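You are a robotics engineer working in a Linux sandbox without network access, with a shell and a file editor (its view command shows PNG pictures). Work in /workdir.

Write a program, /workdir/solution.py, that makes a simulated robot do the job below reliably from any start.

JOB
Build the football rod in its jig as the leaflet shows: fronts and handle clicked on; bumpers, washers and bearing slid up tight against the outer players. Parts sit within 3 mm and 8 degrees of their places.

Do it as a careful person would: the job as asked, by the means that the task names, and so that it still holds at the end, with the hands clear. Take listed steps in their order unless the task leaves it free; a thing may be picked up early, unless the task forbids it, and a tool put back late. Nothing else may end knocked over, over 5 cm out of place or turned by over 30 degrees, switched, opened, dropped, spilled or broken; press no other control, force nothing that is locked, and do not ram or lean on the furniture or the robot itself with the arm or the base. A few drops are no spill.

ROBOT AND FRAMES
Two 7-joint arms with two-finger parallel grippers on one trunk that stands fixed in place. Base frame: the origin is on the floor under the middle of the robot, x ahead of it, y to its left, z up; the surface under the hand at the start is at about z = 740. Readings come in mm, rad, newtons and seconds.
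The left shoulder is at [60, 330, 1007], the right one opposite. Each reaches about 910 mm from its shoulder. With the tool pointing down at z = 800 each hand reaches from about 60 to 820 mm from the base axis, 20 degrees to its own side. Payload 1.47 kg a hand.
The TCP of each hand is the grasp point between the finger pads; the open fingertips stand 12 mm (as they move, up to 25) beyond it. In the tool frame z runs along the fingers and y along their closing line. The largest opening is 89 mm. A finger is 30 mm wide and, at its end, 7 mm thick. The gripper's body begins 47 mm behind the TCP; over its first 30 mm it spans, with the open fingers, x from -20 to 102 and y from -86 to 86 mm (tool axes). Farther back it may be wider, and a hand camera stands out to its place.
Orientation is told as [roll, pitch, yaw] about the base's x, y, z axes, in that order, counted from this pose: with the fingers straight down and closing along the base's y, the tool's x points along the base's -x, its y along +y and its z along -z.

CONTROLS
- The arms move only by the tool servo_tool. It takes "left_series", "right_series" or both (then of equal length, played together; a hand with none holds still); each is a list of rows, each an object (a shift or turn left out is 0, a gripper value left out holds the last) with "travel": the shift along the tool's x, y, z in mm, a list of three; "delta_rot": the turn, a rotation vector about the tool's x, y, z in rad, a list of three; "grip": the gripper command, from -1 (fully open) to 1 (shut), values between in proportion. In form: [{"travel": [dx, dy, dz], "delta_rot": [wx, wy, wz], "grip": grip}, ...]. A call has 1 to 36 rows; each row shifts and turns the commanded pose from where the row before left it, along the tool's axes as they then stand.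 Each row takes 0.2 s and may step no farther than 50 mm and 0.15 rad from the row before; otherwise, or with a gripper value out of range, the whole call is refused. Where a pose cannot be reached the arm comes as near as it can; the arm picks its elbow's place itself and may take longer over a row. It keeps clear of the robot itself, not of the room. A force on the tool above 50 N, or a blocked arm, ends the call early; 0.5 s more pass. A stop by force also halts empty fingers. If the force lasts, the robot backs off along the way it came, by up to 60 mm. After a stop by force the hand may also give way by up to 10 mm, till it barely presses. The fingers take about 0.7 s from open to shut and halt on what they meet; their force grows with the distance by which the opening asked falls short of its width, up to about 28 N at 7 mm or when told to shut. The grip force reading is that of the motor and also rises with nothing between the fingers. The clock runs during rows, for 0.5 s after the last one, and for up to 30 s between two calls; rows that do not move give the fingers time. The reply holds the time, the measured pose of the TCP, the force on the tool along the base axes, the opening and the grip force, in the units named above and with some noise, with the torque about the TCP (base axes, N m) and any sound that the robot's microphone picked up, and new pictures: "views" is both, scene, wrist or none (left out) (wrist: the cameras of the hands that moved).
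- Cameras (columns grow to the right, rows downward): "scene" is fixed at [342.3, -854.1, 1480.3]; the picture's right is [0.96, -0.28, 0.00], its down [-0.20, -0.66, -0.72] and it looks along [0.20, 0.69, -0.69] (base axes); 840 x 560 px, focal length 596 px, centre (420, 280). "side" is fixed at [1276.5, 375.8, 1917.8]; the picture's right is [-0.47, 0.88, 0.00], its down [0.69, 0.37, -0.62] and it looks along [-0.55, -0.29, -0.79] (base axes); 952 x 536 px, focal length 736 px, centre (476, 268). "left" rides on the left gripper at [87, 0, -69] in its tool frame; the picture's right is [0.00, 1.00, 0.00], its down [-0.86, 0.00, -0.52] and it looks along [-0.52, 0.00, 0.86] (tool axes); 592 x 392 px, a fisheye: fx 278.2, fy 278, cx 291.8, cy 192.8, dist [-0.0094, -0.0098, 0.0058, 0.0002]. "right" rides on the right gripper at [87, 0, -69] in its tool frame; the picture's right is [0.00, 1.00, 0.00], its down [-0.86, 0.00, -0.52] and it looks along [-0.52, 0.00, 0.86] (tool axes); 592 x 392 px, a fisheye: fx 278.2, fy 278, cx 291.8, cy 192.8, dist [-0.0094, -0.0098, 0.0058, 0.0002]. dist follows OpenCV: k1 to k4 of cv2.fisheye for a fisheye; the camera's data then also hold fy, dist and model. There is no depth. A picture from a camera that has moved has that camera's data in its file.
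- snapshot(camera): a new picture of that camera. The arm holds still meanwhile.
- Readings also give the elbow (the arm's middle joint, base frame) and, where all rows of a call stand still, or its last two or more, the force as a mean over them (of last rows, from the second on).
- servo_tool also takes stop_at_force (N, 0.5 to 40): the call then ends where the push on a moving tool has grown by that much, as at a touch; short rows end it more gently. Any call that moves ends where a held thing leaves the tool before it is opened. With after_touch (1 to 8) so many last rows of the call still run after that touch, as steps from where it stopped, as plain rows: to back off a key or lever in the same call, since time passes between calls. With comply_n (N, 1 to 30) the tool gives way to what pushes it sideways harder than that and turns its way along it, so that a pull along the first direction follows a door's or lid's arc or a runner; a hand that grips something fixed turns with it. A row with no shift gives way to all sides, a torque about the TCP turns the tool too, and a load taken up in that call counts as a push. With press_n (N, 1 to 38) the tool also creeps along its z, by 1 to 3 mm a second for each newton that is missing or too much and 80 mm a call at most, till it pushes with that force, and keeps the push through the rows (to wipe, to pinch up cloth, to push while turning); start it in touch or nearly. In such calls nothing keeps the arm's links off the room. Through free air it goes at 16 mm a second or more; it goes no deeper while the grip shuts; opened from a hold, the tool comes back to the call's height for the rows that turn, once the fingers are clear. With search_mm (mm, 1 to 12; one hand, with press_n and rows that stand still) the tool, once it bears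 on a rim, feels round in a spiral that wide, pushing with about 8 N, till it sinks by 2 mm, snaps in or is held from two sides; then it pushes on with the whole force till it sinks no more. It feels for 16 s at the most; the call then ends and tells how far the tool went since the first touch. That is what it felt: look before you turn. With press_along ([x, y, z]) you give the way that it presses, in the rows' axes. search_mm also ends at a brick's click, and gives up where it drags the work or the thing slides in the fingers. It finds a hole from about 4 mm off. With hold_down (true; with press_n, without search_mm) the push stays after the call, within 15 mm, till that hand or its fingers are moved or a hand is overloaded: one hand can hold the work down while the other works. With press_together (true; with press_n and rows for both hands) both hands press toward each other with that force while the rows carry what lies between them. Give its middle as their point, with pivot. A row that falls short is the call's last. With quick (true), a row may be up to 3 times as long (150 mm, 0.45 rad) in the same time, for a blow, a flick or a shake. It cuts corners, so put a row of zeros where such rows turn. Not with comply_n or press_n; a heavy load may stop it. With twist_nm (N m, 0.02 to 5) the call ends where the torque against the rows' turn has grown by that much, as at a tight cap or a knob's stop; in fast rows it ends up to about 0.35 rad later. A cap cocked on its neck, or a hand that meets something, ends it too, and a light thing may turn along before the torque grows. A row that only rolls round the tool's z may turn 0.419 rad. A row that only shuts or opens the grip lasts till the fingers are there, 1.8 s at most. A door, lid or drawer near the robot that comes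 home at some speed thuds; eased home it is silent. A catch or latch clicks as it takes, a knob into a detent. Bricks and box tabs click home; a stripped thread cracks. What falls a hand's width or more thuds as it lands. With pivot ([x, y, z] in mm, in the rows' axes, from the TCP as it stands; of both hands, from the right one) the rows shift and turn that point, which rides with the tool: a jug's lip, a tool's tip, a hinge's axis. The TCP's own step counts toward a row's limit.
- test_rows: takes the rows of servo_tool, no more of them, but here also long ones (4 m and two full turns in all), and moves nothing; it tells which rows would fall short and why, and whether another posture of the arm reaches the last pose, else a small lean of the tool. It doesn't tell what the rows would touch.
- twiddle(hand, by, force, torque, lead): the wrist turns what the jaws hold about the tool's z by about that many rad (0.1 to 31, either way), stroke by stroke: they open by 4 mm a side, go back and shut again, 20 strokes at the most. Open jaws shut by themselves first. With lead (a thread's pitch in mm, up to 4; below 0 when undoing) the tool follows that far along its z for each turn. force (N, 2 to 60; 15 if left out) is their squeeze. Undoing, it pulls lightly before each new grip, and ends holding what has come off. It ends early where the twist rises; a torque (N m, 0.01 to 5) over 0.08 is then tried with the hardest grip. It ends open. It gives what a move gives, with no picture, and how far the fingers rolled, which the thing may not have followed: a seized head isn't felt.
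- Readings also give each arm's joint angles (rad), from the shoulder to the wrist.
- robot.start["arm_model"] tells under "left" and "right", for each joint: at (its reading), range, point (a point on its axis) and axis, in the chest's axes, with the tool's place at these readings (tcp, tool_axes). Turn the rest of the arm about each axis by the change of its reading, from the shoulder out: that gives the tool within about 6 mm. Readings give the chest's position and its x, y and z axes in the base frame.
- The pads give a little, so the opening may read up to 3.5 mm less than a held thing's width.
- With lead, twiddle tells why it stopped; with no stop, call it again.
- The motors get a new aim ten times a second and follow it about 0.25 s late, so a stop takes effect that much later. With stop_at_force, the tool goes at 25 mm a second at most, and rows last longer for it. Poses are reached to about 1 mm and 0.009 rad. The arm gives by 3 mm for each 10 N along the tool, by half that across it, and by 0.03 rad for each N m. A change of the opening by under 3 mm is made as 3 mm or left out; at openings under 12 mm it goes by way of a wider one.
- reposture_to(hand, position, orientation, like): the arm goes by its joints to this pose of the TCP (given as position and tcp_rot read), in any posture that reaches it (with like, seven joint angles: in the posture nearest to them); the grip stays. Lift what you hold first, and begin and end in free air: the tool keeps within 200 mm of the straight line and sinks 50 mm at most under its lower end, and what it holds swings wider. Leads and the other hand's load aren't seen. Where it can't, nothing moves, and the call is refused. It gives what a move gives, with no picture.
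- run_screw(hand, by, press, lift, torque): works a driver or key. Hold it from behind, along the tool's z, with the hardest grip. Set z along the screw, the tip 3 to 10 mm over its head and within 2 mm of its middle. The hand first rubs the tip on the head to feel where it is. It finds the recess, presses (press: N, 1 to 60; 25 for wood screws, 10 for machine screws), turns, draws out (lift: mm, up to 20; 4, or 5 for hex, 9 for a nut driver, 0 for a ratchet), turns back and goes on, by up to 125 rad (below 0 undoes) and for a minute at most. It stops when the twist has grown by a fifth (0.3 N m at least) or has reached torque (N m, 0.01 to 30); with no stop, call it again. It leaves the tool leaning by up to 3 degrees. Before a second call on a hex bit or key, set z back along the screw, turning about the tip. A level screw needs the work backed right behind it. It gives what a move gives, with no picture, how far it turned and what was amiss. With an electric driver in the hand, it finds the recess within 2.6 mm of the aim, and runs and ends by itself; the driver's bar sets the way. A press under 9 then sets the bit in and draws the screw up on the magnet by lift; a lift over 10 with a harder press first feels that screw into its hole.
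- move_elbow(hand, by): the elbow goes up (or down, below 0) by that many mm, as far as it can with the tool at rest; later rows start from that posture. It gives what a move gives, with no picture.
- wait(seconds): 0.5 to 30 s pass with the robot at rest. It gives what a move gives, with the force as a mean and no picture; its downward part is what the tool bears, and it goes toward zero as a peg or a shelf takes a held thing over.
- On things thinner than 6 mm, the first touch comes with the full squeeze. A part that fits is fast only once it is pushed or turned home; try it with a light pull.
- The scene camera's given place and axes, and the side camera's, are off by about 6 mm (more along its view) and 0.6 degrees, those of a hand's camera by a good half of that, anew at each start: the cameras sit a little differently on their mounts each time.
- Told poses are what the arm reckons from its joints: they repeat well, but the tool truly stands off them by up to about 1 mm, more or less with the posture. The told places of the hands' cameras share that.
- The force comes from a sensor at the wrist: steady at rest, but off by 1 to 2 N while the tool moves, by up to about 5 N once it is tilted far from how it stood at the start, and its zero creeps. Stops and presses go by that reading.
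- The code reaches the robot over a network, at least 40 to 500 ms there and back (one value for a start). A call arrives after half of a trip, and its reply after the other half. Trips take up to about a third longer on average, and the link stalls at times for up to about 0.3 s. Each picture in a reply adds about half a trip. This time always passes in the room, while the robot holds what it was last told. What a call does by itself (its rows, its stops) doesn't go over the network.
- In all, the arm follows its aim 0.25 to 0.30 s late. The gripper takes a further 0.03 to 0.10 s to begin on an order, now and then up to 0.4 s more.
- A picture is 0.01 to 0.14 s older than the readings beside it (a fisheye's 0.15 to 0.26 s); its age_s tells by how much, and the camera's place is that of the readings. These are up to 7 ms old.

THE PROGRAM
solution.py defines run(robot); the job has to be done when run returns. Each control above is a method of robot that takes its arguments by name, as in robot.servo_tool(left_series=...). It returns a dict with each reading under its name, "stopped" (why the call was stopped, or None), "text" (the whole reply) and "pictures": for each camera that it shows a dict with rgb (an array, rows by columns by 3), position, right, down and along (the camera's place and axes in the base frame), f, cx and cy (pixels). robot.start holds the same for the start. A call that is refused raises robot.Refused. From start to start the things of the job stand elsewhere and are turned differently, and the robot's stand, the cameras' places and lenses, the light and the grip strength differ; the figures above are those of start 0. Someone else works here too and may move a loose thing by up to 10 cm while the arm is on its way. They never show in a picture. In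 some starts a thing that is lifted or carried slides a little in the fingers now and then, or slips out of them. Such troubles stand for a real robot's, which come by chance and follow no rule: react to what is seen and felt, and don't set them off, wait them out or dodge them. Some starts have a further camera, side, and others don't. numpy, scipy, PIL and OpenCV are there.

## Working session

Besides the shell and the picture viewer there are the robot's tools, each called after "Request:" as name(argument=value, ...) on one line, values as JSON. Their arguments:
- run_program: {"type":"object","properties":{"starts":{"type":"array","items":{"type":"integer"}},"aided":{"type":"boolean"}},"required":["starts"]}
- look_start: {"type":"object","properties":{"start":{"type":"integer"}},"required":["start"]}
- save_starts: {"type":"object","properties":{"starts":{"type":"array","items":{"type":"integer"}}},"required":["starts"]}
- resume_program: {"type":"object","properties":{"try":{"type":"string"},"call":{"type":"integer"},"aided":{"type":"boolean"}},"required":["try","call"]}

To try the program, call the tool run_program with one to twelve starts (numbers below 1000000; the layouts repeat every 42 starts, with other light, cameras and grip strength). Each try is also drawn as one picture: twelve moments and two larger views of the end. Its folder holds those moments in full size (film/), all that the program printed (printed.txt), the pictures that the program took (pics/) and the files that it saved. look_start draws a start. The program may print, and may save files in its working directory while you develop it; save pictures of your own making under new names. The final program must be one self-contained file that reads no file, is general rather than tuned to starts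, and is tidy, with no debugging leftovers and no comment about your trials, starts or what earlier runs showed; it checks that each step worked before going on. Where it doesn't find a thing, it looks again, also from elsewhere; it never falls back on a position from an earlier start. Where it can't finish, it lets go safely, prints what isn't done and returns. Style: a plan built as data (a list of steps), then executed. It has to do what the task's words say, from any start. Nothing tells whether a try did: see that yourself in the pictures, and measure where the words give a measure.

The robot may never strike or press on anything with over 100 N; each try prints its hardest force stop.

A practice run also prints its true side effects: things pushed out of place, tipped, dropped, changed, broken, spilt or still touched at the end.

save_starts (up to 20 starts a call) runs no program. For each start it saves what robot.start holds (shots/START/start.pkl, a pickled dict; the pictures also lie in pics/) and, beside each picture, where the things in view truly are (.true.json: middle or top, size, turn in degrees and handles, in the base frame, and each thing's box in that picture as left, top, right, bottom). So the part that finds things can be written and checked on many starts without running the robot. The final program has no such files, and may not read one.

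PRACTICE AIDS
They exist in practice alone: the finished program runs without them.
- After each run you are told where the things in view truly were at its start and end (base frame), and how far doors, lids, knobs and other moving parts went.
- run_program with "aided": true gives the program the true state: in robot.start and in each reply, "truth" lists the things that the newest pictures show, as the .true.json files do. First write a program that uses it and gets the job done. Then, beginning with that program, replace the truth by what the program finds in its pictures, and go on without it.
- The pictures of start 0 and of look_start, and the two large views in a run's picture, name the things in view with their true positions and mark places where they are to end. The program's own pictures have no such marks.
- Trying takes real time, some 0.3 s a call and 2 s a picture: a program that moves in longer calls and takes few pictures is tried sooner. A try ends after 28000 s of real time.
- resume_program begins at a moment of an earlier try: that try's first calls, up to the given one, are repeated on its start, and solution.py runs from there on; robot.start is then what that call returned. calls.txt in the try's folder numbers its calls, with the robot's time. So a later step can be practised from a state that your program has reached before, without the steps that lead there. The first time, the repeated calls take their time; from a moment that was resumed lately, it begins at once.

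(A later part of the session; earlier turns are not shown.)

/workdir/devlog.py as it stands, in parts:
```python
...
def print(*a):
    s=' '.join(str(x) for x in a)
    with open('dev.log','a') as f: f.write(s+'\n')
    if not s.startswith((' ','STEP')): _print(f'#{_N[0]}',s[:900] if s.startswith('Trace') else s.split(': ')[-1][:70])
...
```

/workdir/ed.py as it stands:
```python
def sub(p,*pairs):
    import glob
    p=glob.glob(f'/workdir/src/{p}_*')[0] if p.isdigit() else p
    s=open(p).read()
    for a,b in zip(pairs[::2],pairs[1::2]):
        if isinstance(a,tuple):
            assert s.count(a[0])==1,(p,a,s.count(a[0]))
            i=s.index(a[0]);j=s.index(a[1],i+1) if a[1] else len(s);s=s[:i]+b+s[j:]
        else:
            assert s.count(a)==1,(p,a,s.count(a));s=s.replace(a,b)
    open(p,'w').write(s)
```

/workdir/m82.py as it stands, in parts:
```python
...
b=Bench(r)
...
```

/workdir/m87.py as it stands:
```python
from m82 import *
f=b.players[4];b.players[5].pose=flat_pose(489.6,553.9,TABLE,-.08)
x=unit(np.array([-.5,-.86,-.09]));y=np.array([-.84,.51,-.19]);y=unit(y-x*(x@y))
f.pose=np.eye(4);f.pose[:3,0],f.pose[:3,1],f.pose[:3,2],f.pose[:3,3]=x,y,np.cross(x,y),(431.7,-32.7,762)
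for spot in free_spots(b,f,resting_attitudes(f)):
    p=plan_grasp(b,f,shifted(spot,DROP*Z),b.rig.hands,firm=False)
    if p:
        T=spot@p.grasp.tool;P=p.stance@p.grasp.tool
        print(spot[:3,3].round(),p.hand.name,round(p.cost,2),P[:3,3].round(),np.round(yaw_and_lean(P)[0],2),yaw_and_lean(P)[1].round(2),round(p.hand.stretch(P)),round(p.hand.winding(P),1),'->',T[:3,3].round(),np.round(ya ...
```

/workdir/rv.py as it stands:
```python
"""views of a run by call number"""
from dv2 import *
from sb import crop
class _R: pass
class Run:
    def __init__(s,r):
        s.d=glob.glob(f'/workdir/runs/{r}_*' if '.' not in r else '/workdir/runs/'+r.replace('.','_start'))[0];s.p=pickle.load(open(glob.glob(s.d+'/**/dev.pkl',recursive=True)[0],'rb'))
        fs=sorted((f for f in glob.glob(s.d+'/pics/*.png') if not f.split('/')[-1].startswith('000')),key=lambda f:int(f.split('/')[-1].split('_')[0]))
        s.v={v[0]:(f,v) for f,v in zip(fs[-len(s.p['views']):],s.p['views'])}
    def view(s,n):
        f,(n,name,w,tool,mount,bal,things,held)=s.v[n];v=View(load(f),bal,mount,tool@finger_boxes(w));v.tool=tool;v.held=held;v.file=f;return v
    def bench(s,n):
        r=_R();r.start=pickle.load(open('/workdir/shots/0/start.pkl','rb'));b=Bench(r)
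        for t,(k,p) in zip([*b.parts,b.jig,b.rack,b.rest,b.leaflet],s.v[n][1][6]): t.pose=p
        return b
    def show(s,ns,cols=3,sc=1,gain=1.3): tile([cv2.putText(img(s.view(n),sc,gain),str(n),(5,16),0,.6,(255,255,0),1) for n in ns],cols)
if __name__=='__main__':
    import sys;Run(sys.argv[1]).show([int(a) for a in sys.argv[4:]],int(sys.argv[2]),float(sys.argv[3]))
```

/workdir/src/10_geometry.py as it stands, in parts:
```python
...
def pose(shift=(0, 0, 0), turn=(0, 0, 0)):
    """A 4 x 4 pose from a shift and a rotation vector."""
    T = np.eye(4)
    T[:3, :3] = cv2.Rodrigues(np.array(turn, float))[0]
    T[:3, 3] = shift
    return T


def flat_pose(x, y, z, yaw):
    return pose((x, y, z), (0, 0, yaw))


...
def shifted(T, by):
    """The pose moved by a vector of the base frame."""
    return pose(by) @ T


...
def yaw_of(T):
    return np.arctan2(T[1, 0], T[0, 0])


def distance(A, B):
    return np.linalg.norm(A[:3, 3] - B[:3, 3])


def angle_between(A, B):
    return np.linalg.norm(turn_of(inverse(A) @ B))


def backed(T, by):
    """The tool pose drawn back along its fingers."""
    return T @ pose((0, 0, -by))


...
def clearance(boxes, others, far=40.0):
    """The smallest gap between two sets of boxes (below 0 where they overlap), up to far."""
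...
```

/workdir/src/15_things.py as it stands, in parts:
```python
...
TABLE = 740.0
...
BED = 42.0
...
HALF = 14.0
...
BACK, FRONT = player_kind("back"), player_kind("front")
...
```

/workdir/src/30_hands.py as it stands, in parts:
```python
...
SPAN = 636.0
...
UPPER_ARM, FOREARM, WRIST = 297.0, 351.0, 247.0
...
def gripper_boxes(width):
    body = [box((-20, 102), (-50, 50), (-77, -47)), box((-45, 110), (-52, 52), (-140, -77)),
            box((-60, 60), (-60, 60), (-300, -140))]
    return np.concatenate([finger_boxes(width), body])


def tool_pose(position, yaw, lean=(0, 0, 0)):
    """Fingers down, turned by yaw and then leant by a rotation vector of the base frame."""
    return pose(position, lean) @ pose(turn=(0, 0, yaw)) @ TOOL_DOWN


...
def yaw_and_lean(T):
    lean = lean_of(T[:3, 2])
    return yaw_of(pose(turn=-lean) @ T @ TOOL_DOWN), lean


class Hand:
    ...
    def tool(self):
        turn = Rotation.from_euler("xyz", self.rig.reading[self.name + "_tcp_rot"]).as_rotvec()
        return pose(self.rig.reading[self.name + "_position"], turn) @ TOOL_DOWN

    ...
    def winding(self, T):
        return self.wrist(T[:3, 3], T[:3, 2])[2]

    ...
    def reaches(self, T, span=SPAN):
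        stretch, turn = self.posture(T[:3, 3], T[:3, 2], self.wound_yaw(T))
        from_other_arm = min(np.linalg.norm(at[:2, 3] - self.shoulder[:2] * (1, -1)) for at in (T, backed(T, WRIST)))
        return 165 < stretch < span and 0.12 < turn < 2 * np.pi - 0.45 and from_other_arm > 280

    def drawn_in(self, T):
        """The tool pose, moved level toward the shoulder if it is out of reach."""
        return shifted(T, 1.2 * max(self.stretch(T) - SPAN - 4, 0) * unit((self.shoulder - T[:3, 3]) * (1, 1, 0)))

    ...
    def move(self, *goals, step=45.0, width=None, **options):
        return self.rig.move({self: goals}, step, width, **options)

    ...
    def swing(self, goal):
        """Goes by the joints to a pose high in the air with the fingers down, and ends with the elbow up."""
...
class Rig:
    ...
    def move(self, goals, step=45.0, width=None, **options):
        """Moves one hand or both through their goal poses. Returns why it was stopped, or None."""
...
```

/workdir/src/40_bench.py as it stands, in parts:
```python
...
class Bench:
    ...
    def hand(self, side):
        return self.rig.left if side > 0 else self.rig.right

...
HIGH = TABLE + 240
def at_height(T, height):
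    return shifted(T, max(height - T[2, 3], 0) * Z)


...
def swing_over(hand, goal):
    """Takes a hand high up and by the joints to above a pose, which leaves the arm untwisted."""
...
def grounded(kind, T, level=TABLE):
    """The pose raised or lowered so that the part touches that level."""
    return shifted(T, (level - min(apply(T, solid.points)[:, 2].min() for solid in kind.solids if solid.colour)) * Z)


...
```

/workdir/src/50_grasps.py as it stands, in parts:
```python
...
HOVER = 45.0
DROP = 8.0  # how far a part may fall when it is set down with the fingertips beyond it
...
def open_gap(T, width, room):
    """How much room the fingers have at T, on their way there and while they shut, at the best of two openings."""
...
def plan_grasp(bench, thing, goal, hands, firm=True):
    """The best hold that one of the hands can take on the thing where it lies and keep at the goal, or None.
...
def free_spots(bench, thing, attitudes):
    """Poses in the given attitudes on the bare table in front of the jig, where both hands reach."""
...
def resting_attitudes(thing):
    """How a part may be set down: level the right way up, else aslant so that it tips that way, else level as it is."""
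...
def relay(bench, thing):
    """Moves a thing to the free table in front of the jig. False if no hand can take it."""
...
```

```bash
cd /workdir && f=$(find runs/048_start31 -name dev.log); sed -n '/#220 /,/#252 /p' $f | grep -v -e "fit rack" -e "fit rest" -e "look #" | sed -e 's/ g=[^ ]* F=\[[^]]*\]//' -e 's/hand out of reach, approached as far as the arm can//' | cut -c1-230 | head -50; grep -n -i "refused" devlog.py
```

```text
    #220 612s r n=24  p=[417.0 -58.6 833.4] yaw=-2.10 lean=[ 0.95 -0.56] w=34.0 j=[2.1 -1.5 -1.8 2.8 0.4 -0.8 -1.9] 
STAGE twist 1.756
    #221 617s r n=36  p=[370.1 49.2 831.3] yaw=-1.94 lean=[ 0.33 -0.39] w=34.0 j=[3.1 -1.3 -1.6 2.2 1.3 -1.3 -2.1] ['right : row 19 (row 19: joint 1 at its end (1 is at the sho']
    #222 ease_arm right p=[370.  49. 831.] j=[3.1, -1.2, -1.6, 2.2, 1.3, -1.3, -2.1]
    #223 622s r n=4  p=[371.4 49.2 979.2] yaw=-1.93 lean=[ 0.34 -0.38] w=34.0 j=[3.0 -0.9 -1.4 2.0 1.8 -1.3 -2.4] 
    #224 swing right REFUSED p=[371.  49. 979.] j=[3.0, -0.9, -1.4, 2.0, 1.8, -1.3, -2.4]
    #225 625s r n=29  p=[366.5 48.1 832.7] yaw=-1.94 lean=[ 0.33 -0.38] w=34.0 j=[3.1 -1.3 -1.6 2.2 1.3 -1.3 -2.1] ['right : row 11 (row 11: joint 1 at its end (1 is at the sho']
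    #226 ease_arm right p=[367.  48. 833.] j=[3.1, -1.2, -1.6, 2.2, 1.3, -1.3, -2.1]
    #227 629s r n=4  p=[366.6 48.0 980.4] yaw=-1.94 lean=[ 0.33 -0.38] w=34.0 j=[3.0 -0.9 -1.4 2.0 1.8 -1.2 -2.4] 
    #228 swing right REFUSED p=[367.  48. 980.] j=[3.0, -0.9, -1.4, 2.0, 1.8, -1.2, -2.4]
    #229 632s r n=29  p=[365.8 48.9 839.6] yaw=-1.95 lean=[ 0.33 -0.38] w=34.0 j=[3.1 -1.1 -1.6 2.2 1.4 -1.2 -2.1] ['right : row 10 (row 10: joint 1 at its end (1 is at the sho']
    #230 ease_arm right p=[366.  48. 840.] j=[3.1, -1.1, -1.6, 2.2, 1.4, -1.2, -2.1]
    #231 636s r n=4  p=[366.3 48.5 981.3] yaw=-1.95 lean=[ 0.33 -0.38] w=34.0 j=[3.0 -0.9 -1.4 2.0 1.8 -1.3 -2.4] 
    #232 swing right REFUSED p=[366.  48. 981.] j=[3.0, -0.9, -1.4, 2.0, 1.8, -1.3, -2.4]
practise: the front could not be carried on (out of reach)
    #233 640s r n=22  p=[366.6 48.2 838.1] yaw=-1.95 lean=[ 0.33 -0.38] w=34.0 j=[3.1 -1.1 -1.6 2.2 1.4 -1.2 -2.1] ['right : row 10 (row 10: joint 1 at its end (1 is at the sho']
    #234 ease_arm right p=[367.  48. 838.] j=[3.1, -1.1, -1.6, 2.2, 1.4, -1.2, -2.1]
    #235 644s r n=4  p=[366.9 47.0 980.2] yaw=-1.95 lean=[ 0.33 -0.38] w=34.0 j=[3.0 -0.9 -1.4 2.0 1.8 -1.3 -2.4] 
    #236 swing right REFUSED p=[367.  47. 980.] j=[3.0, -0.9, -1.4, 2.0, 1.8, -1.3, -2.4]
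    #237 648s r n=22  p=[366.0 48.7 840.9] yaw=-1.96 lean=[ 0.33 -0.39] w=34.0 j=[3.1 -1.1 -1.6 2.2 1.4 -1.2 -2.1] ['right : row 10 (row 10: joint 1 at its end (1 is at the sho']
    #238 ease_arm right p=[366.  48. 841.] j=[3.1, -1.1, -1.6, 2.2, 1.4, -1.2, -2.1]
    #239 651s r n=4  p=[366.7 48.0 980.9] yaw=-1.96 lean=[ 0.33 -0.39] w=34.0 j=[3.0 -0.9 -1.4 2.0 1.8 -1.3 -2.4] 
    #240 swing right REFUSED p=[367.  48. 981.] j=[3.0, -0.9, -1.4, 2.0, 1.8, -1.3, -2.4]
    #241 654s r n=22  p=[365.6 49.0 842.7] yaw=-1.96 lean=[ 0.33 -0.39] w=34.0 j=[3.1 -1.2 -1.6 2.2 1.3 -1.3 -2.1] ['right : row 10 (row 10: joint 1 at its end (1 is at the sho']
    #242 ease_arm right p=[366.  48. 843.] j=[3.1, -1.1, -1.6, 2.2, 1.4, -1.2, -2.1]
    #243 659s r n=4  p=[367.4 48.5 978.7] yaw=-1.96 lean=[ 0.33 -0.39] w=34.0 j=[3.0 -0.9 -1.4 2.0 1.8 -1.3 -2.4] 
    #244 swing right REFUSED p=[367.  48. 979.] j=[3.0, -0.9, -1.4, 2.0, 1.8, -1.3, -2.4]
    #245 665s r n=25 saf p=[365.8 48.3 858.1] yaw=-1.96 lean=[ 0.34 -0.38] w=34.0 j=[3.0 -0.9 -1.6 2.2 1.5 -1.1 -2.1] 
    #246 667s r n=1  p=[366.0 48.3 858.3] yaw=-1.96 lean=[ 0.34 -0.38] w=46.4 j=[3.0 -0.9 -1.6 2.2 1.5 -1.1 -2.1] 
    #247 668s r n=3  p=[349.2 33.6 897.7] yaw=-1.96 lean=[ 0.34 -0.38] w=46.4 j=[3.0 -0.9 -1.5 2.2 1.6 -1.1 -2.1] 
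  plan_grasp: right front [373.  50.] cost 0.29 tool [ 8.  0. 27.] [ 0. -0.  0.] yaw 3.1 open 48.0
    #248 670s r n=2  p=[349.7 34.0 979.0] yaw=-1.96 lean=[ 0.34 -0.38] w=46.4 j=[2.9 -0.9 -1.3 2.1 1.8 -1.2 -2.3] 
    #249 swing right p=[259. -46. 980.] j=[1.0, -0.4, -0.0, 2.4, -0.0, 1.2, 0.0]
    #250 677s r n=6  p=[348.7 34.6 898.6] yaw=-1.96 lean=[ 0.34 -0.38] w=46.4 j=[0.8 -0.1 0.1 2.6 -0.4 0.2 0.1] 
  fit front in refit a=0.07/292 d=[-1.7  1.7 -0. ] [ 0.  -0.  -2.2] at [371.4  51.5 831.4] 
  fit front in refit a=0.07/284 d=[0.7 1.  0. ] [-0.   0.  -0.7] at [373.8  50.9 831.4] 
    #252 682s r n=12  p=[373.5 50.3 915.7] yaw=-3.14 lean=[0. 0.] w=60.4 j=[0.8 0.1 0.1 2.0 -0.0 1.0 0.9] 
12:    def __init__(s,r): s.r=r;s.start=r.start;s.Refused=r.Refused
21:            n=h.rig.reading['time_s'];f(h,*a);print(f"    #{_N[0]} {k} {h.name} {'REFUSED ' if n==h.rig.reading['time_s'] else ''}p={h.tool[:3,3].round()} j={np.round(h.rig.reading[h.name+'_joint angles'],1).tolist()}")
```

```bash
cd /workdir && python - <<'EOF'
from ed import sub
sub('40','''def swing_over(hand, goal):
    """Takes a hand high up and by the joints to above a pose, which leaves the arm untwisted."""
    if hand.tool[2, 3] < HIGH - 30:
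        hand.move(hand.drawn_in(at_height(hand.aim, HIGH)))
    if hand.tool[2, 3] > HIGH - 90:
        yaw = yaw_and_lean(goal)[0] - hand.winding(goal)
        hand.swing(hand.drawn_in(tool_pose((*backed(goal, WRIST)[:2, 3], HIGH), yaw)))


def go(bench, hand, goal, width=None):
    """Takes an empty hand to a pose. A long way is made high up by the joints, as is any with a twisted arm."""
    if distance(hand.tool, goal) > 200 or hand.twist > 0.8:
        swing_over(hand, goal)
''','''def go(bench, hand, goal, width=None):
    """Takes an empty hand to a pose. A long way is made high up by the joints, as is any with a twisted arm."""
    if distance(hand.tool, goal) > 200 or hand.twist > 0.8:
        if hand.tool[2, 3] < HIGH - 30:
            hand.move(hand.drawn_in(at_height(hand.aim, HIGH)))
        if hand.tool[2, 3] > HIGH - 90:
            yaw = yaw_and_lean(goal)[0] - hand.winding(goal)
            hand.swing(hand.drawn_in(tool_pose((*backed(goal, WRIST)[:2, 3], HIGH), yaw)))
''')
sub('50','''            if hand.twist > 1.2:
                swing_over(hand, hand.aim)
''','')
sub('50','''        pick = stance @ grasp.tool
        if hand.reaches(pick) and hand.reaches(backed(pick, HOVER), SPAN + 6) and hand.reaches(goal @ grasp.tool):
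            gap, opening = open_gap(pick, grasp.width, room)
            if gap >= 0.5:
                gap = min(gap, clearance(goal @ grasp.tool @ gripper_boxes(round(grasp.width + 6)), room, 6))
''','''        pick, place = stance @ grasp.tool, goal @ grasp.tool
        if hand.reaches(pick) and hand.reaches(backed(pick, HOVER), SPAN + 6) and hand.reaches(place):
            windings = np.abs([hand.winding(pick), hand.winding(place)])
            if windings.max() > 1.9:  # unwinding from there runs the shoulder into its stop
                continue
            gap, opening = open_gap(pick, grasp.width, room)
            if gap >= 0.5:
                gap = min(gap, clearance(place @ gripper_boxes(round(grasp.width + 6)), room, 6))
''','''0.8 * sum(max(abs(hand.winding(T)) - 0.6, 0) for T in (pick, goal @ grasp.tool))''','''0.8 * np.maximum(windings - 0.6, 0).sum()''')
EOF
diff -r src src_bak_v1 | grep -c '^[<>]'; awk 'length>120' src/*.py; cat dv2.py | head -12; python m87.py | tail -n +2 | head -3; cat m79.py; grep -h "plan_grasp" runs/040*/dev.log runs/039*/dev.log | grep -o -E "(left|right) [a-z]+ \[.*cost [0-9.]+" | awk '$NF>1.6' | sort | uniq | head -20
```

```text
40
from dv import load,save,truth,glob,json,pickle
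import glob as _g
for f in sorted(_g.glob('/workdir/src/[0-9]*.py')): exec(compile(open(f).read(),f,'exec'))
def draw(view,fit,s=2,gain=1.4):
    im=cv2.resize(np.clip(view.rgb*gain,0,255).astype(np.uint8),None,fx=s,fy=s,interpolation=cv2.INTER_CUBIC);k=0
    for v,pts,pix,acr,w in fit.matches:
        m=fit.miss[k:k+len(w)];k+=len(w)
        if v is view:
            for p,ww,mm in zip(pix+acr*m[:,None],w,m):
                cv2.circle(im,tuple(int(q) for q in (p+.5)*s),1 if s>2 else 0,(0,255,0) if ww>.3 and abs(mm)<1 else (255,0,255),-1)
    return im
ML,MR=np.load('/workdir/tmp/M0l.npy'),np.load('/workdir/tmp/M0r.npy')
[351.  43. 754.] left 0.4 [425. -39. 774.] 1.04 [-0.02 -0.21  0.  ] 406 -0.2 -> [351.  51. 767.] -1.57 [-0. -0.  0.] 328 0.0
[351.  43. 754.] left 0.4 [425. -39. 774.] 1.04 [-0.02 -0.21  0.  ] 406 -0.2 -> [351.  35. 767.] 1.57 [-0.  0.  0.] 339 0.0
[351.  43. 754.] left 0.4 [425. -39. 774.] 1.04 [-0.02 -0.21  0.  ] 406 -0.2 -> [359.  43. 767.] 3.14 [-0. -0.  0.] 339 0.0
"""offline: what fetch would do with a fallen ring"""
from rv import *
import time,sys,multiprocessing as mp
def job(a):
    run,n,kind,att,x,y=a
    R=Run(run);n=max(k for k in R.v if k<=n);b=R.bench(n);t=next(t for t in b.fittings if t.kind.name==kind and (t.pose is None or t.pose[2,3]<790 or kind=='bumper'));k=t.kind
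    t.pose=grounded(k,flat_pose(x,y,TABLE,att[1])@pose(turn=att[0]*X));hand=b.hand(-1);t0=time.time()
    if clearance(t.pose@k.boxes,b.boxes(t),1)<0: return f'{a} x'
    goal=on_rod(b.rod.pose,-1,ROD_END+k.half_length+22);s=''
    for i in range(9):
        p=plan_grasp(b,t,goal,[hand])
        if p: s+=f' grasp {yaw_and_lean(p.grasp.tool)[1][0]:.1f}';break
        for sp in free_spots(b,t,resting_attitudes(t)):
            p=plan_grasp(b,t,shifted(sp,DROP*Z),b.rig.hands,firm=False)
            if p and (distance(sp,t.pose)>20 or angle_between(sp,t.pose)>.3): break
            p=None
        if p: s+=f' relay({p.hand.name[0]} {yaw_and_lean(p.grasp.tool)[1][0]:.1f} axis z {sp[2,1]:.1f} wind {p.hand.winding(p.stance@p.grasp.tool):.1f} {p.hand.winding(sp@p.grasp.tool):.1f} st {p.hand.stretch(p.stance@p.grasp.tool):.0f})';t.pose=sp;continue
        h=min(b.rig.hands,key=lambda h:np.linalg.norm(t.pose[:3,3]-h.shoulder));st=next(rake_strokes(b,h,t),None)
        if st is None: s+=' STUCK';break
        t.pose=shifted(t.pose,st[1]*(.97 if lies_flat(t) else .88));s+=f' rake{t.pose[:2,3].round().astype(int).tolist()}'
    return f'{a[0]} {a[2]} {np.round(att,1)} {x},{y}:{s} ({time.time()-t0:.0f}s)'
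if __name__=='__main__':
  cv2.setNumThreads(1);F=(-np.pi/2,0)
  with mp.Pool(2) as p:
    for r in p.imap(job,eval(sys.argv[1])): print(r,flush=True)
left washer [378.  81.] cost 3.52
left washer [397. 108.] cost 3.12
left washer [402. -33.] cost 3.58
left washer [403. -33.] cost 3.63
left washer [403. -33.] cost 3.64
left washer [442.  74.] cost 3.58
left washer [475.  16.] cost 3.60
left washer [706. -93.] cost 2.04
right back [ 521. -278.] cost 1.72
right back [ 558. -215.] cost 2.16
right back [ 558. -215.] cost 2.19
right back [ 558. -215.] cost 2.23
right back [ 576. -270.] cost 2.01
right back [ 583. -361.] cost 2.49
right back [ 658. -263.] cost 2.07
right back [ 682. -310.] cost 2.00
right washer [ 678. -487.] cost 3.58
right washer [402. -33.] cost 3.16
right washer [403. -32.] cost 3.14
right washer [403. -34.] cost 3.14
```

```bash
cd /workdir && ls runs | grep ^040 | head -3; grep -h "m79" ~/.bash_history 2>/dev/null | tail -2; cat > m88.py <<'EOF'
from m82 import *
f=b.players[4];b.players[5].pose=flat_pose(489.6,553.9,TABLE,-.08)
goal=b.jig.pose@pose((0,0,BED+HALF))
for x,y,yaw,roll in ((420,-40,-2.1,np.pi),(400,-60,1,np.pi),(380,200,.3,np.pi),(400,330,2,np.pi),(330,100,-1,np.pi),(400,-40,-2.1,np.pi/2),(560,420,.5,np.pi)):
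    f.pose=grounded(FRONT,flat_pose(x,y,TABLE,yaw)@pose(turn=roll*X));s=''
    for i in range(5):
        p=plan_grasp(b,f,goal,b.rig.hands)
        if p: s+=' grasp';break
        for sp in free_spots(b,f,resting_attitudes(f)):
            p=plan_grasp(b,f,shifted(sp,DROP*Z),b.rig.hands,firm=False)
            if p and (distance(sp,f.pose)>20 or angle_between(sp,f.pose)>.3): break
            p=None
        if not p: s+=' STUCK';break
        s+=f' relay({p.hand.name[0]} {p.cost:.1f} wind {p.hand.winding(p.stance@p.grasp.tool):.1f} {p.hand.winding(sp@p.grasp.tool):.1f} up {sp[2,2]:.1f})'
        f.pose=sp if sp[2,2]<-.9 else grounded(FRONT,flat_pose(*sp[:2,3],TABLE,yaw_of(sp)))
    print(x,y,yaw,round(roll,1),s,flush=True)
EOF
timeout 400 python m88.py | tail -n +2
```

```text
040_start172
040_start181
040_start182
420 -40 -2.1 3.1  relay(l 0.6 wind 0.0 0.0 up -1.0) relay(l 4.3 wind 1.5 1.4 up 0.5) grasp
400 -60 1 3.1  relay(r 0.3 wind 0.0 0.0 up -1.0) relay(l 4.3 wind 1.5 1.4 up 0.5) grasp
380 200 0.3 3.1  relay(l 0.3 wind 0.0 0.0 up -1.0) relay(l 4.3 wind 1.5 1.4 up 0.5) grasp
400 330 2 3.1  relay(l 3.9 wind 1.0 1.4 up 0.5) grasp
330 100 -1 3.1  relay(r 3.4 wind -1.0 -0.0 up 0.5) grasp
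400 -40 -2.1 1.6  relay(r 0.5 wind 0.0 1.1 up 0.7) grasp
560 420 0.5 3.1  relay(l 0.4 wind 0.0 0.0 up -1.0) relay(l 4.3 wind 1.5 1.4 up 0.5) grasp
```

```bash
cd /workdir && R=$(ls runs | grep ^040 | head -1 | sed 's/_start/./'); timeout 500 python m79.py "[('$R',330,'washer',F,x,y) for x,y in ((395,-45),(400,80),(350,-200),(420,-350),(678,-487),(330,250))]+[('$R',330,'bumper',F,400,-60),('$R',330,'bearing',F,400,-60)]" 2>&1 | cut -c1-220 | tail -12
```

```text
040.172 washer [-1.6  0. ] 395,-45: relay(r 0.5 axis z 0.0 wind 0.2 0.9 st 527) grasp 0.0 (8s)
040.172 washer [-1.6  0. ] 400,80: relay(l 0.5 axis z 0.0 wind -0.3 -0.8 st 498) grasp 0.0 (8s)
040.172 washer [-1.6  0. ] 350,-200: relay(r 0.5 axis z 0.0 wind -0.6 0.9 st 361) grasp 0.0 (6s)
040.172 washer [-1.6  0. ] 420,-350: relay(r 0.5 axis z 0.0 wind -0.6 0.9 st 385) grasp 0.0 (6s)
040.172 washer [-1.6  0. ] 678,-487: relay(r 0.5 axis z 0.0 wind 0.5 0.9 st 558) grasp 0.0 (5s)
040.172 washer [-1.6  0. ] 330,250: relay(l 0.5 axis z 0.0 wind 0.5 -0.8 st 357) grasp 0.0 (5s)
040.172 bumper [-1.6  0. ] 400,-60: relay(l 0.9 axis z 0.0 wind -0.1 -1.4 st 553) grasp 0.0 (7s)
040.172 bearing [-1.6  0. ] 400,-60: relay(r 0.9 axis z 0.0 wind 0.6 -0.1 st 375) grasp 0.0 (4s)
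```

```bash
cd /workdir && cat src/[0-9]*.py > solution.py && cp solution.py final_v2.py && rm -rf src_bak_v2 && cp -r src src_bak_v2 && python -c "
import ast;s=open('solution.py').read();ast.parse(s);import importlib.util as u;m=u.spec_from_file_location('s','solution.py');x=u.module_from_spec(m);m.loader.exec_module(x);print(len(x.PLAN),'steps')" && awk 'length>120' solution.py; python -m pyflakes solution.py 2>&1 | head; diff final_v1.py solution.py; md5sum solution.py
```

```text
20 steps
python3.13: No module named pyflakes
728c728
<         from_other_arm = np.linalg.norm(T[:2, 3] - self.shoulder[:2] * (1, -1))
---
>         from_other_arm = min(np.linalg.norm(at[:2, 3] - self.shoulder[:2] * (1, -1)) for at in (T, backed(T, WRIST)))
1075c1075
<         ways = [(48, (0, 0, 0)), (48, np.pi * X)]
---
>         ways = [(48, roll * X) for roll in (0, np.pi, np.pi / 2, -np.pi / 2)]
1352a1353,1359
> def side_grasps():
>     """Holds on the faces of a half that lies on its side, at the upper flank of its chest."""
>     for side, at, yaw, lean in product((1, -1), (12, 0, 22), (np.pi, 0), (0, -0.25, 0.25, -0.5, 0.5)):
>         tool = pad_pose((at, -side * HALF / 2, 5 + 15 * abs(np.sin(lean))), yaw, lean * Y, HALF)
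>         yield Grasp(0.02 * abs(at - 12) + 2 * abs(lean), pose(turn=-side * np.pi / 2 * X) @ tool, HALF, firm=False)
> 
> 
1357c1364,1365
<     return [*top_grasps(kind), *(grasp._replace(tool=UPSIDE_DOWN @ grasp.tool) for grasp in top_grasps(other))]
---
>     upside_down = [grasp._replace(tool=UPSIDE_DOWN @ grasp.tool) for grasp in top_grasps(other)]
>     return [*top_grasps(kind), *upside_down, *side_grasps()]
1429,1430c1437,1441
<         pick = stance @ grasp.tool
<         if hand.reaches(pick) and hand.reaches(backed(pick, HOVER), SPAN + 6) and hand.reaches(goal @ grasp.tool):
---
>         pick, place = stance @ grasp.tool, goal @ grasp.tool
>         if hand.reaches(pick) and hand.reaches(backed(pick, HOVER), SPAN + 6) and hand.reaches(place):
>             windings = np.abs([hand.winding(pick), hand.winding(place)])
>             if windings.max() > 1.9:  # unwinding from there runs the shoulder into its stop
>                 continue
1433c1444
<                 gap = min(gap, clearance(goal @ grasp.tool @ gripper_boxes(round(grasp.width + 6)), room, 6))
---
>                 gap = min(gap, clearance(place @ gripper_boxes(round(grasp.width + 6)), room, 6))
1435c1446
<             cost += 0.8 * sum(max(abs(hand.winding(T)) - 0.6, 0) for T in (pick, goal @ grasp.tool))
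---
>             cost += 0.8 * np.maximum(windings - 0.6, 0).sum()
1493c1504
<     hand.held[1, 3] = 0
---
>     hand.held[1, 3] = inverse(grasp.tool)[1, 3]  # the fingers bring it midway between them
1633,1637c1644,1651
<     """How a part may be set down: level the right way up, else on end so that it tips that way, else level as it is."""
<     if thing.kind in (BACK, FRONT):
<         on_end = [pose(turn=slope * Y) for slope in (-1.05, -1.2, 1.05)]
<         return [np.eye(4)] if thing.pose[2, 2] > 0 else [*on_end, UPSIDE_DOWN]
<     return [pose(turn=-slope * X) for slope in ((0,) if abs(thing.pose[2, 1]) < 0.8 else (0, np.pi / 2, 1.15))]
---
>     """How a part may be set down: level the right way up, else aslant so that it tips that way, else level as it is."""
>     steepness = thing.pose[2, 1]
>     if thing.kind not in (BACK, FRONT):
>         return [pose(turn=-slope * X) for slope in ((0,) if abs(steepness) < 0.8 else (0, np.pi / 2, 1.15))]
>     if abs(steepness) > 0.6:
>         return [pose(turn=np.sign(steepness) * 0.8 * X)]
>     on_end = [pose(turn=slope * Y) for slope in (-1.05, -1.2, 1.05)]
>     return [np.eye(4)] if thing.pose[2, 2] > 0 else [*on_end, UPSIDE_DOWN]
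5f31ef7dfb784305fa20b8e9a2650049  solution.py
```

Request:
run_program(starts=[32,33,34,35,36,37,38,39,40,41])

```text
start 32: the program ran to its end; ended at 944 s after 468 calls; force stops 0; side effects: none; picture: runs/049_start32/film.png
truly, at the start (base frame, mm): player back middle [424.0, -87.0, 747.0], turned -171.0 degrees; player back middle [479.0, -248.0, 747.0], turned -65.0 degrees; player back middle [416.0, -374.0, 747.0], turned 28.0 degrees; football rod middle [741.0, 19.0, 772.0], turned 179.0 degrees; rod washer middle [634.0, 232.0, 764.0], turned -174.0 degrees; rod bumper middle [639.0, 183.0, 763.0], turned -174.0 degrees; rod bumper middle [646.0, 118.0, 763.0], turned -174.0 degrees; rod washer middle [651.0, 68.0, 764.0], turned -174.0 degrees; rod bearing middle [657.0, 14.0, 767.0], turned -174.0 degrees; player front middle [625.0, 350.0, 747.0], turned -105.0 degrees; player front middle [386.0, 203.0, 747.0], turned 63.0 degrees; player front middle [428.0, 412.0, 747.0], turned 60.0 degrees; rod handle middle [669.0, -101.0, 764.0], turned -174.0 degrees; fittings rack middle [652.0, 43.0, 749.0], turned -84.0 degrees; rod rest middle [741.0, 19.0, 756.0], turned -91.0 degrees
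truly, at the end (base frame, mm): player back middle [532.0, -149.0, 789.0], turned -90.0 degrees; player back middle [532.0, 221.0, 789.0], turned -90.0 degrees; player back middle [532.0, 35.0, 789.0], turned -90.0 degrees; football rod middle [546.0, -74.0, 796.0], turned 180.0 degrees; rod washer middle [546.0, -193.0, 795.0], turned 178.0 degrees; rod bumper middle [545.0, 251.0, 795.0], turned 180.0 degrees; rod bumper middle [546.0, -179.0, 795.0], turned 178.0 degrees; rod washer middle [545.0, 265.0, 795.0], turned 180.0 degrees; rod bearing middle [546.0, -212.0, 795.0], turned 178.0 degrees; player front middle [532.0, 35.0, 803.0], turned -90.0 degrees; player front middle [532.0, 221.0, 803.0], turned -90.0 degrees; player front middle [532.0, -150.0, 803.0], turned -89.0 degrees; rod handle middle [547.0, -439.0, 795.0], turned 180.0 degrees
The football rod is built.

start 33: the program ran to its end; ended at 1005 s after 465 calls; force stops 0; side effects: none; picture: runs/049_start33/film.png
truly, at the start (base frame, mm): player back middle [484.0, -212.0, 747.0], turned 83.0 degrees; player back middle [597.0, -291.0, 747.0], turned 8.0 degrees; player back middle [423.0, -414.0, 747.0], turned -93.0 degrees; football rod middle [737.0, -2.0, 772.0], turned 179.0 degrees; rod washer middle [646.0, 203.0, 764.0], turned 179.0 degrees; rod bumper middle [645.0, 153.0, 763.0], turned 179.0 degrees; rod bumper middle [643.0, 88.0, 763.0], turned 179.0 degrees; rod washer middle [642.0, 38.0, 764.0], turned 179.0 degrees; rod bearing middle [641.0, -17.0, 767.0], turned 179.0 degrees; player front middle [417.0, 234.0, 747.0], turned 167.0 degrees; player front middle [592.0, 316.0, 747.0], turned 135.0 degrees; player front middle [503.0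, 487.0, 747.0], turned -125.0 degrees; rod handle middle [639.0, -132.0, 764.0], turned 179.0 degrees; fittings rack middle [641.0, 13.0, 749.0], turned -91.0 degrees; rod rest middle [736.0, -2.0, 756.0], turned -91.0 degrees
truly, at the end (base frame, mm): player back middle [532.0, -150.0, 789.0], turned -90.0 degrees; player back middle [532.0, 36.0, 789.0], turned -90.0 degrees; player back middle [532.0, 220.0, 789.0], turned -90.0 degrees; football rod middle [546.0, -75.0, 796.0], turned 0.0 degrees; rod washer middle [545.0, 264.0, 795.0], turned 1.0 degrees; rod bumper middle [545.0, 249.0, 795.0], turned 1.0 degrees; rod bumper middle [546.0, -180.0, 795.0], turned 0.0 degrees; rod washer middle [546.0, -195.0, 795.0], turned 180.0 degrees; rod bearing middle [546.0, -213.0, 795.0], turned 180.0 degrees; player front middle [532.0, 220.0, 803.0], turned -90.0 degrees; player front middle [532.0, 36.0, 803.0], turned -90.0 degrees; player front middle [532.0, -150.0, 803.0], turned -90.0 degrees; rod handle middle [547.0, -440.0, 795.0], turned 177.0 degrees
lay the right back in its nest: the fingers met something beside the back
The football rod is built.

start 34: the program ran to its end; ended at 844 s after 466 calls; force stops 0; side effects: none; picture: runs/049_start34/film.png
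truly, at the start (base frame, mm): player back middle [522.0, -395.0, 747.0], turned -61.0 degrees; player back middle [700.0, -475.0, 747.0], turned 179.0 degrees; player back middle [342.0, -389.0, 747.0], turned 71.0 degrees; football rod middle [727.0, -23.0, 772.0], turned 179.0 degrees; rod washer middle [648.0, 80.0, 764.0], turned -180.0 degrees; rod bumper middle [649.0, 30.0, 763.0], turned -180.0 degrees; rod bumper middle [649.0, -35.0, 763.0], turned -180.0 degrees; rod washer middle [650.0, -85.0, 764.0], turned -180.0 degrees; rod bearing middle [650.0, -140.0, 767.0], turned -180.0 degrees; player front middle [317.0, 333.0, 747.0], turned 158.0 degrees; player front middle [595.0, 216.0, 747.0], turned 97.0 degrees; player front middle [483.0, 264.0, 747.0], turned 14.0 degrees; rod handle middle [651.0, -255.0, 764.0], turned -180.0 degrees; rod rest middle [726.0, -23.0, 756.0], turned -91.0 degrees; fittings rack middle [649.0, -110.0, 749.0], turned -90.0 degrees
truly, at the end (base frame, mm): player back middle [532.0, -114.0, 789.0], turned -90.0 degrees; player back middle [532.0, -300.0, 789.0], turned -90.0 degrees; player back middle [532.0, 70.0, 789.0], turned -90.0 degrees; football rod middle [546.0, -225.0, 796.0], turned 180.0 degrees; rod washer middle [547.0, 115.0, 795.0], turned 180.0 degrees; rod bumper middle [547.0, 100.0, 795.0], turned 180.0 degrees; rod bumper middle [545.0, -330.0, 795.0], turned 179.0 degrees; rod washer middle [546.0, -344.0, 795.0], turned 177.0 degrees; rod bearing middle [545.0, -363.0, 795.0], turned 178.0 degrees; player front middle [532.0, -114.0, 803.0], turned -90.0 degrees; player front middle [532.0, 70.0, 803.0], turned -90.0 degrees; player front middle [532.0, -300.0, 803.0], turned -91.0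 degrees; rod handle middle [545.0, -590.0, 795.0], turned 179.0 degrees
The football rod is built.

start 35: the program ran to its end; ended at 1272 s after 552 calls; force stops 0; side effects: none; picture: runs/049_start35/film.png
truly, at the start (base frame, mm): player back middle [449.0, -396.0, 747.0], turned -119.0 degrees; player back middle [482.0, -42.0, 747.0], turned -178.0 degrees; player back middle [620.0, -448.0, 747.0], turned 46.0 degrees; football rod middle [785.0, -105.0, 772.0], turned -179.0 degrees; rod washer middle [711.0, 96.0, 764.0], turned 178.0 degrees; rod bumper middle [709.0, 46.0, 763.0], turned 178.0 degrees; rod bumper middle [706.0, -19.0, 763.0], turned 178.0 degrees; rod washer middle [705.0, -69.0, 764.0], turned 178.0 degrees; rod bearing middle [703.0, -124.0, 767.0], turned 178.0 degrees; player front middle [595.0, 189.0, 747.0], turned 98.0 degrees; player front middle [386.0, 237.0, 747.0], turned -55.0 degrees; player front middle [592.0, 308.0, 747.0], turned -8.0 degrees; rod handle middle [698.0, -239.0, 764.0], turned 178.0 degrees
truly, at the end (base frame, mm): player back middle [582.0, 121.0, 789.0], turned -90.0 degrees; player back middle [583.0, -249.0, 789.0], turned -90.0 degrees; player back middle [582.0, -64.0, 789.0], turned -90.0 degrees; football rod middle [596.0, -174.0, 796.0], turned 180.0 degrees; rod washer middle [595.0, 165.0, 795.0], turned 180.0 degrees; rod bumper middle [595.0, 150.0, 795.0], turned 180.0 degrees; rod bumper middle [597.0, -279.0, 795.0], turned 180.0 degrees; rod washer middle [597.0, -293.0, 795.0], turned -179.0 degrees; rod bearing middle [597.0, -312.0, 796.0], turned -179.0 degrees; player front middle [582.0, 121.0, 803.0], turned -90.0 degrees; player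 front middle [583.0, -249.0, 803.0], turned -90.0 degrees; player front middle [582.0, -64.0, 803.0], turned -90.0 degrees; rod handle middle [598.0, -539.0, 795.0], turned 180.0 degrees
click the middle front on: the front slipped out of the fingers
click the left front on: the front slipped out of the fingers
The football rod is built.

start 36: the program ran to its end; ended at 944 s after 493 calls; force stops 0; side effects: none; picture: runs/049_start36/film.png
truly, at the start (base frame, mm): player back middle [461.0, -378.0, 747.0], turned 122.0 degrees; player back middle [459.0, -251.0, 747.0], turned 175.0 degrees; player back middle [575.0, -277.0, 747.0], turned 91.0 degrees; football rod middle [738.0, 25.0, 772.0], turned 179.0 degrees; rod washer middle [664.0, 196.0, 764.0], turned -179.0 degrees; rod bumper middle [664.0, 146.0, 763.0], turned -179.0 degrees; rod bumper middle [665.0, 81.0, 763.0], turned -179.0 degrees; rod washer middle [666.0, 31.0, 764.0], turned -179.0 degrees; rod bearing middle [667.0, -24.0, 767.0], turned -179.0 degrees; player front middle [668.0, 389.0, 747.0], turned -171.0 degrees; player front middle [581.0, 535.0, 747.0], turned 60.0 degrees; player front middle [290.0, 446.0, 747.0], turned 47.0 degrees; rod handle middle [668.0, -139.0, 764.0], turned -179.0 degrees; fittings rack middle [665.0, 6.0, 749.0], turned -89.0 degrees
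truly, at the end (base frame, mm): player back middle [532.0, 85.0, 789.0], turned -90.0 degrees; player back middle [531.0, 270.0, 789.0], turned -90.0 degrees; player back middle [532.0, -100.0, 789.0], turned -90.0 degrees; football rod middle [546.0, -25.0, 796.0], turned 0.0 degrees; rod washer middle [545.0, 314.0, 795.0], turned -1.0 degrees; rod bumper middle [545.0, 299.0, 795.0], turned 0.0 degrees; rod bumper middle [547.0, -130.0, 795.0], turned 0.0 degrees; rod washer middle [547.0, -145.0, 795.0], turned -180.0 degrees; rod bearing middle [547.0, -163.0, 795.0], turned 180.0 degrees; player front middle [531.0, 270.0, 803.0], turned -90.0 degrees; player front middle [532.0, 85.0, 803.0], turned -90.0 degrees; player front middle [532.0, -100.0, 803.0], turned -90.0 degrees; rod handle middle [547.0, -390.0, 795.0], turned 3.0 degrees
lay the middle back in its nest: the back slipped out of the fingers
click the middle front on: the front slipped out of the fingers
The football rod is built.

start 37: the program ran to its end; ended at 799 s after 448 calls; force stops 0; side effects: none; picture: runs/049_start37/film.png
truly, at the start (base frame, mm): player back middle [643.0, -285.0, 747.0], turned -144.0 degrees; player back middle [487.0, -322.0, 747.0], turned 10.0 degrees; player back middle [516.0, -448.0, 747.0], turned 69.0 degrees; football rod middle [791.0, 7.0, 772.0], turned -179.0 degrees; rod washer middle [697.0, 203.0, 764.0], turned 179.0 degrees; rod bumper middle [696.0, 153.0, 763.0], turned 179.0 degrees; rod bumper middle [695.0, 88.0, 763.0], turned 179.0 degrees; rod washer middle [695.0, 38.0, 764.0], turned 179.0 degrees; rod bearing middle [694.0, -17.0, 767.0], turned 179.0 degrees; player front middle [712.0,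 330.0, 747.0], turned 94.0 degrees; player front middle [682.0, 474.0, 747.0], turned -176.0 degrees; player front middle [454.0, 428.0, 747.0], turned -52.0 degrees; rod handle middle [693.0, -132.0, 764.0], turned 179.0 degrees; fittings rack middle [693.0, 13.0, 749.0], turned -91.0 degrees
truly, at the end (base frame, mm): player back middle [582.0, 36.0, 789.0], turned -90.0 degrees; player back middle [582.0, 221.0, 789.0], turned -90.0 degrees; player back middle [583.0, -149.0, 789.0], turned -90.0 degrees; football rod middle [596.0, -74.0, 796.0], turned 0.0 degrees; rod washer middle [595.0, 265.0, 795.0], turned 0.0 degrees; rod bumper middle [596.0, 250.0, 795.0], turned 174.0 degrees; rod bumper middle [597.0, -179.0, 795.0], turned 0.0 degrees; rod washer middle [597.0, -194.0, 795.0], turned 0.0 degrees; rod bearing middle [597.0, -212.0, 795.0], turned 180.0 degrees; player front middle [582.0, 221.0, 803.0], turned -90.0 degrees; player front middle [582.0, 35.0, 803.0], turned -89.0 degrees; player front middle [583.0, -150.0, 803.0], turned -88.0 degrees; rod handle middle [597.0, -439.0, 795.0], turned 180.0 degrees
The football rod is built.

start 38: the program ran to its end; ended at 1020 s after 472 calls; force stops 0; side effects: none; picture: runs/049_start38/film.png
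truly, at the start (base frame, mm): player back middle [462.0, -193.0, 747.0], turned 77.0 degrees; player back middle [599.0, -348.0, 747.0], turned -73.0 degrees; player back middle [410.0, -297.0, 747.0], turned 53.0 degrees; football rod middle [726.0, 123.0, 772.0], turned -179.0 degrees; rod washer middle [633.0, 254.0, 764.0], turned 180.0 degrees; rod bumper middle [633.0, 204.0, 763.0], turned 180.0 degrees; rod bumper middle [633.0, 139.0, 763.0], turned 180.0 degrees; rod washer middle [632.0, 89.0, 764.0], turned 180.0 degrees; rod bearing middle [632.0, 34.0, 767.0], turned 180.0 degrees; player front middle [345.0, 296.0, 747.0], turned 111.0 degrees; player front middle [573.0, 430.0, 747.0], turned -59.0 degrees; player front middle [378.0, 473.0, 747.0], turned -20.0 degrees; rod handle middle [631.0, -81.0, 764.0], turned 180.0 degrees; fittings rack middle [631.0, 64.0, 749.0], turned -90.0 degrees
truly, at the end (base frame, mm): player back middle [532.0, 270.0, 789.0], turned -90.0 degrees; player back middle [532.0, -100.0, 789.0], turned -90.0 degrees; player back middle [532.0, 85.0, 789.0], turned -90.0 degrees; football rod middle [546.0, -25.0, 796.0], turned 0.0 degrees; rod washer middle [547.0, 314.0, 795.0], turned 0.0 degrees; rod bumper middle [547.0, 299.0, 795.0], turned 180.0 degrees; rod bumper middle [545.0, -130.0, 795.0], turned 179.0 degrees; rod washer middle [545.0, -145.0, 795.0], turned 0.0 degrees; rod bearing middle [545.0, -163.0, 795.0], turned 179.0 degrees; player front middle [532.0, -100.0, 803.0], turned -90.0 degrees; player front middle [532.0, 270.0, 803.0], turned -90.0 degrees; player front middle [532.0, 85.0, 803.0], turned -90.0 degrees; rod handle middle [544.0, -390.0, 795.0], turned 179.0 degrees
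The football rod is built.

start 39: the program ran to its end; ended at 956 s after 526 calls; force stops 0; side effects: none; picture: runs/049_start39/film.png
truly, at the start (base frame, mm): player back middle [685.0, -472.0, 747.0], turned -87.0 degrees; player back middle [413.0, -289.0, 747.0], turned -121.0 degrees; player back middle [563.0, -293.0, 747.0], turned 107.0 degrees; football rod middle [729.0, -40.0, 772.0], turned -180.0 degrees; rod washer middle [665.0, 120.0, 764.0], turned 180.0 degrees; rod bumper middle [664.0, 70.0, 763.0], turned 180.0 degrees; rod bumper middle [664.0, 5.0, 763.0], turned 180.0 degrees; rod washer middle [664.0, -45.0, 764.0], turned 180.0 degrees; rod bearing middle [664.0, -100.0, 767.0], turned 180.0 degrees; player front middle [669.0, 273.0, 747.0], turned -174.0 degrees; player front middle [487.0, 318.0, 747.0], turned 21.0 degrees; player front middle [378.0, 427.0, 747.0], turned 19.0 degrees; rod handle middle [663.0, -215.0, 764.0], turned 180.0 degrees; fittings rack middle [662.0, -70.0, 749.0], turned -90.0 degrees
truly, at the end (base frame, mm): player back middle [532.0, -15.0, 789.0], turned -90.0 degrees; player back middle [532.0, 170.0, 789.0], turned -90.0 degrees; player back middle [532.0, -200.0, 789.0], turned -90.0 degrees; football rod middle [546.0, -125.0, 796.0], turned 0.0 degrees; rod washer middle [546.0, 216.0, 795.0], turned 168.0 degrees; rod bumper middle [546.0, 199.0, 795.0], turned 0.0 degrees; rod bumper middle [547.0, -230.0, 795.0], turned 1.0 degrees; rod washer middle [546.0, -245.0, 795.0], turned 180.0 degrees; rod bearing middle [547.0, -263.0, 795.0], turned 180.0 degrees; player front middle [532.0, 170.0, 803.0], turned -90.0 degrees; player front middle [532.0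, -15.0, 803.0], turned -90.0 degrees; player front middle [532.0, -200.0, 803.0], turned -90.0 degrees; rod handle middle [547.0, -490.0, 795.0], turned 178.0 degrees
click the right front on: the front does not go down into its place
The football rod is built.

start 40: the program ran to its end; ended at 867 s after 485 calls; force stops 0; side effects: none; picture: runs/049_start40/film.png
truly, at the start (base frame, mm): player back middle [427.0, -137.0, 747.0], turned -43.0 degrees; player back middle [661.0, -243.0, 747.0], turned 42.0 degrees; player back middle [494.0, -247.0, 747.0], turned 100.0 degrees; football rod middle [739.0, 94.0, 772.0], turned -179.0 degrees; rod washer middle [656.0, 229.0, 764.0], turned -180.0 degrees; rod bumper middle [656.0, 179.0, 763.0], turned -180.0 degrees; rod bumper middle [656.0, 114.0, 763.0], turned -180.0 degrees; rod washer middle [657.0, 64.0, 764.0], turned -180.0 degrees; rod bearing middle [657.0, 9.0, 767.0], turned -180.0 degrees; player front middle [374.0, 323.0, 747.0], turned -137.0 degrees; player front middle [562.0, 449.0, 747.0], turned 30.0 degrees; player front middle [456.0, 535.0, 747.0], turned -15.0 degrees; rod handle middle [657.0, -106.0, 764.0], turned -180.0 degrees; fittings rack middle [656.0, 39.0, 749.0], turned -90.0 degrees; rod rest middle [739.0, 94.0, 756.0], turned -89.0 degrees
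truly, at the end (base frame, mm): player back middle [531.0, 320.0, 789.0], turned -90.0 degrees; player back middle [532.0, 135.0, 789.0], turned -90.0 degrees; player back middle [532.0, -50.0, 789.0], turned -90.0 degrees; football rod middle [546.0, 25.0, 796.0], turned 180.0 degrees; rod washer middle [545.0, 365.0, 795.0], turned -169.0 degrees; rod bumper middle [545.0, 350.0, 795.0], turned 180.0 degrees; rod bumper middle [546.0, -80.0, 795.0], turned -179.0 degrees; rod washer middle [546.0, -95.0, 795.0], turned 179.0 degrees; rod bearing middle [546.0, -113.0, 795.0], turned 180.0 degrees; player front middle [532.0, -50.0, 803.0], turned -90.0 degrees; player front middle [531.0, 320.0, 803.0], turned -91.0 degrees; player front middle [532.0, 135.0, 803.0], turned -90.0 degrees; rod handle middle [547.0, -340.0, 795.0], turned 180.0 degrees
lay the left back in its nest: the back is not where it was
The football rod is built.

start 41: the program ran to its end; ended at 863 s after 449 calls; force stops 0; side effects: none; picture: runs/049_start41/film.png
truly, at the start (base frame, mm): player back middle [613.0, -303.0, 747.0], turned 105.0 degrees; player back middle [452.0, -266.0, 747.0], turned 116.0 degrees; player back middle [413.0, -389.0, 747.0], turned 65.0 degrees; football rod middle [726.0, -38.0, 772.0], turned -179.0 degrees; rod washer middle [653.0, 173.0, 764.0], turned -180.0 degrees; rod bumper middle [653.0, 123.0, 763.0], turned -180.0 degrees; rod bumper middle [653.0, 58.0, 763.0], turned -180.0 degrees; rod washer middle [653.0, 8.0, 764.0], turned -180.0 degrees; rod bearing middle [654.0, -47.0, 767.0], turned -180.0 degrees; player front middle [393.0, 202.0, 747.0], turned -83.0 degrees; player front middle [604.0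, 380.0, 747.0], turned -1.0 degrees; player front middle [501.0, 457.0, 747.0], turned -60.0 degrees; rod handle middle [654.0, -162.0, 764.0], turned -180.0 degrees
truly, at the end (base frame, mm): player back middle [533.0, -149.0, 789.0], turned -90.0 degrees; player back middle [532.0, 221.0, 789.0], turned -90.0 degrees; player back middle [532.0, 36.0, 789.0], turned -90.0 degrees; football rod middle [546.0, -74.0, 796.0], turned 1.0 degrees; rod washer middle [545.0, 265.0, 795.0], turned -2.0 degrees; rod bumper middle [545.0, 251.0, 795.0], turned 1.0 degrees; rod bumper middle [547.0, -179.0, 795.0], turned 1.0 degrees; rod washer middle [547.0, -194.0, 795.0], turned -180.0 degrees; rod bearing middle [547.0, -212.0, 795.0], turned -180.0 degrees; player front middle [533.0, -150.0, 803.0], turned -89.0 degrees; player front middle [532.0, 221.0, 803.0], turned -90.0 degrees; player front middle [532.0, 35.0, 803.0], turned -89.0 degrees; rod handle middle [548.0, -439.0, 795.0], turned 179.0 degrees
The football rod is built.
```

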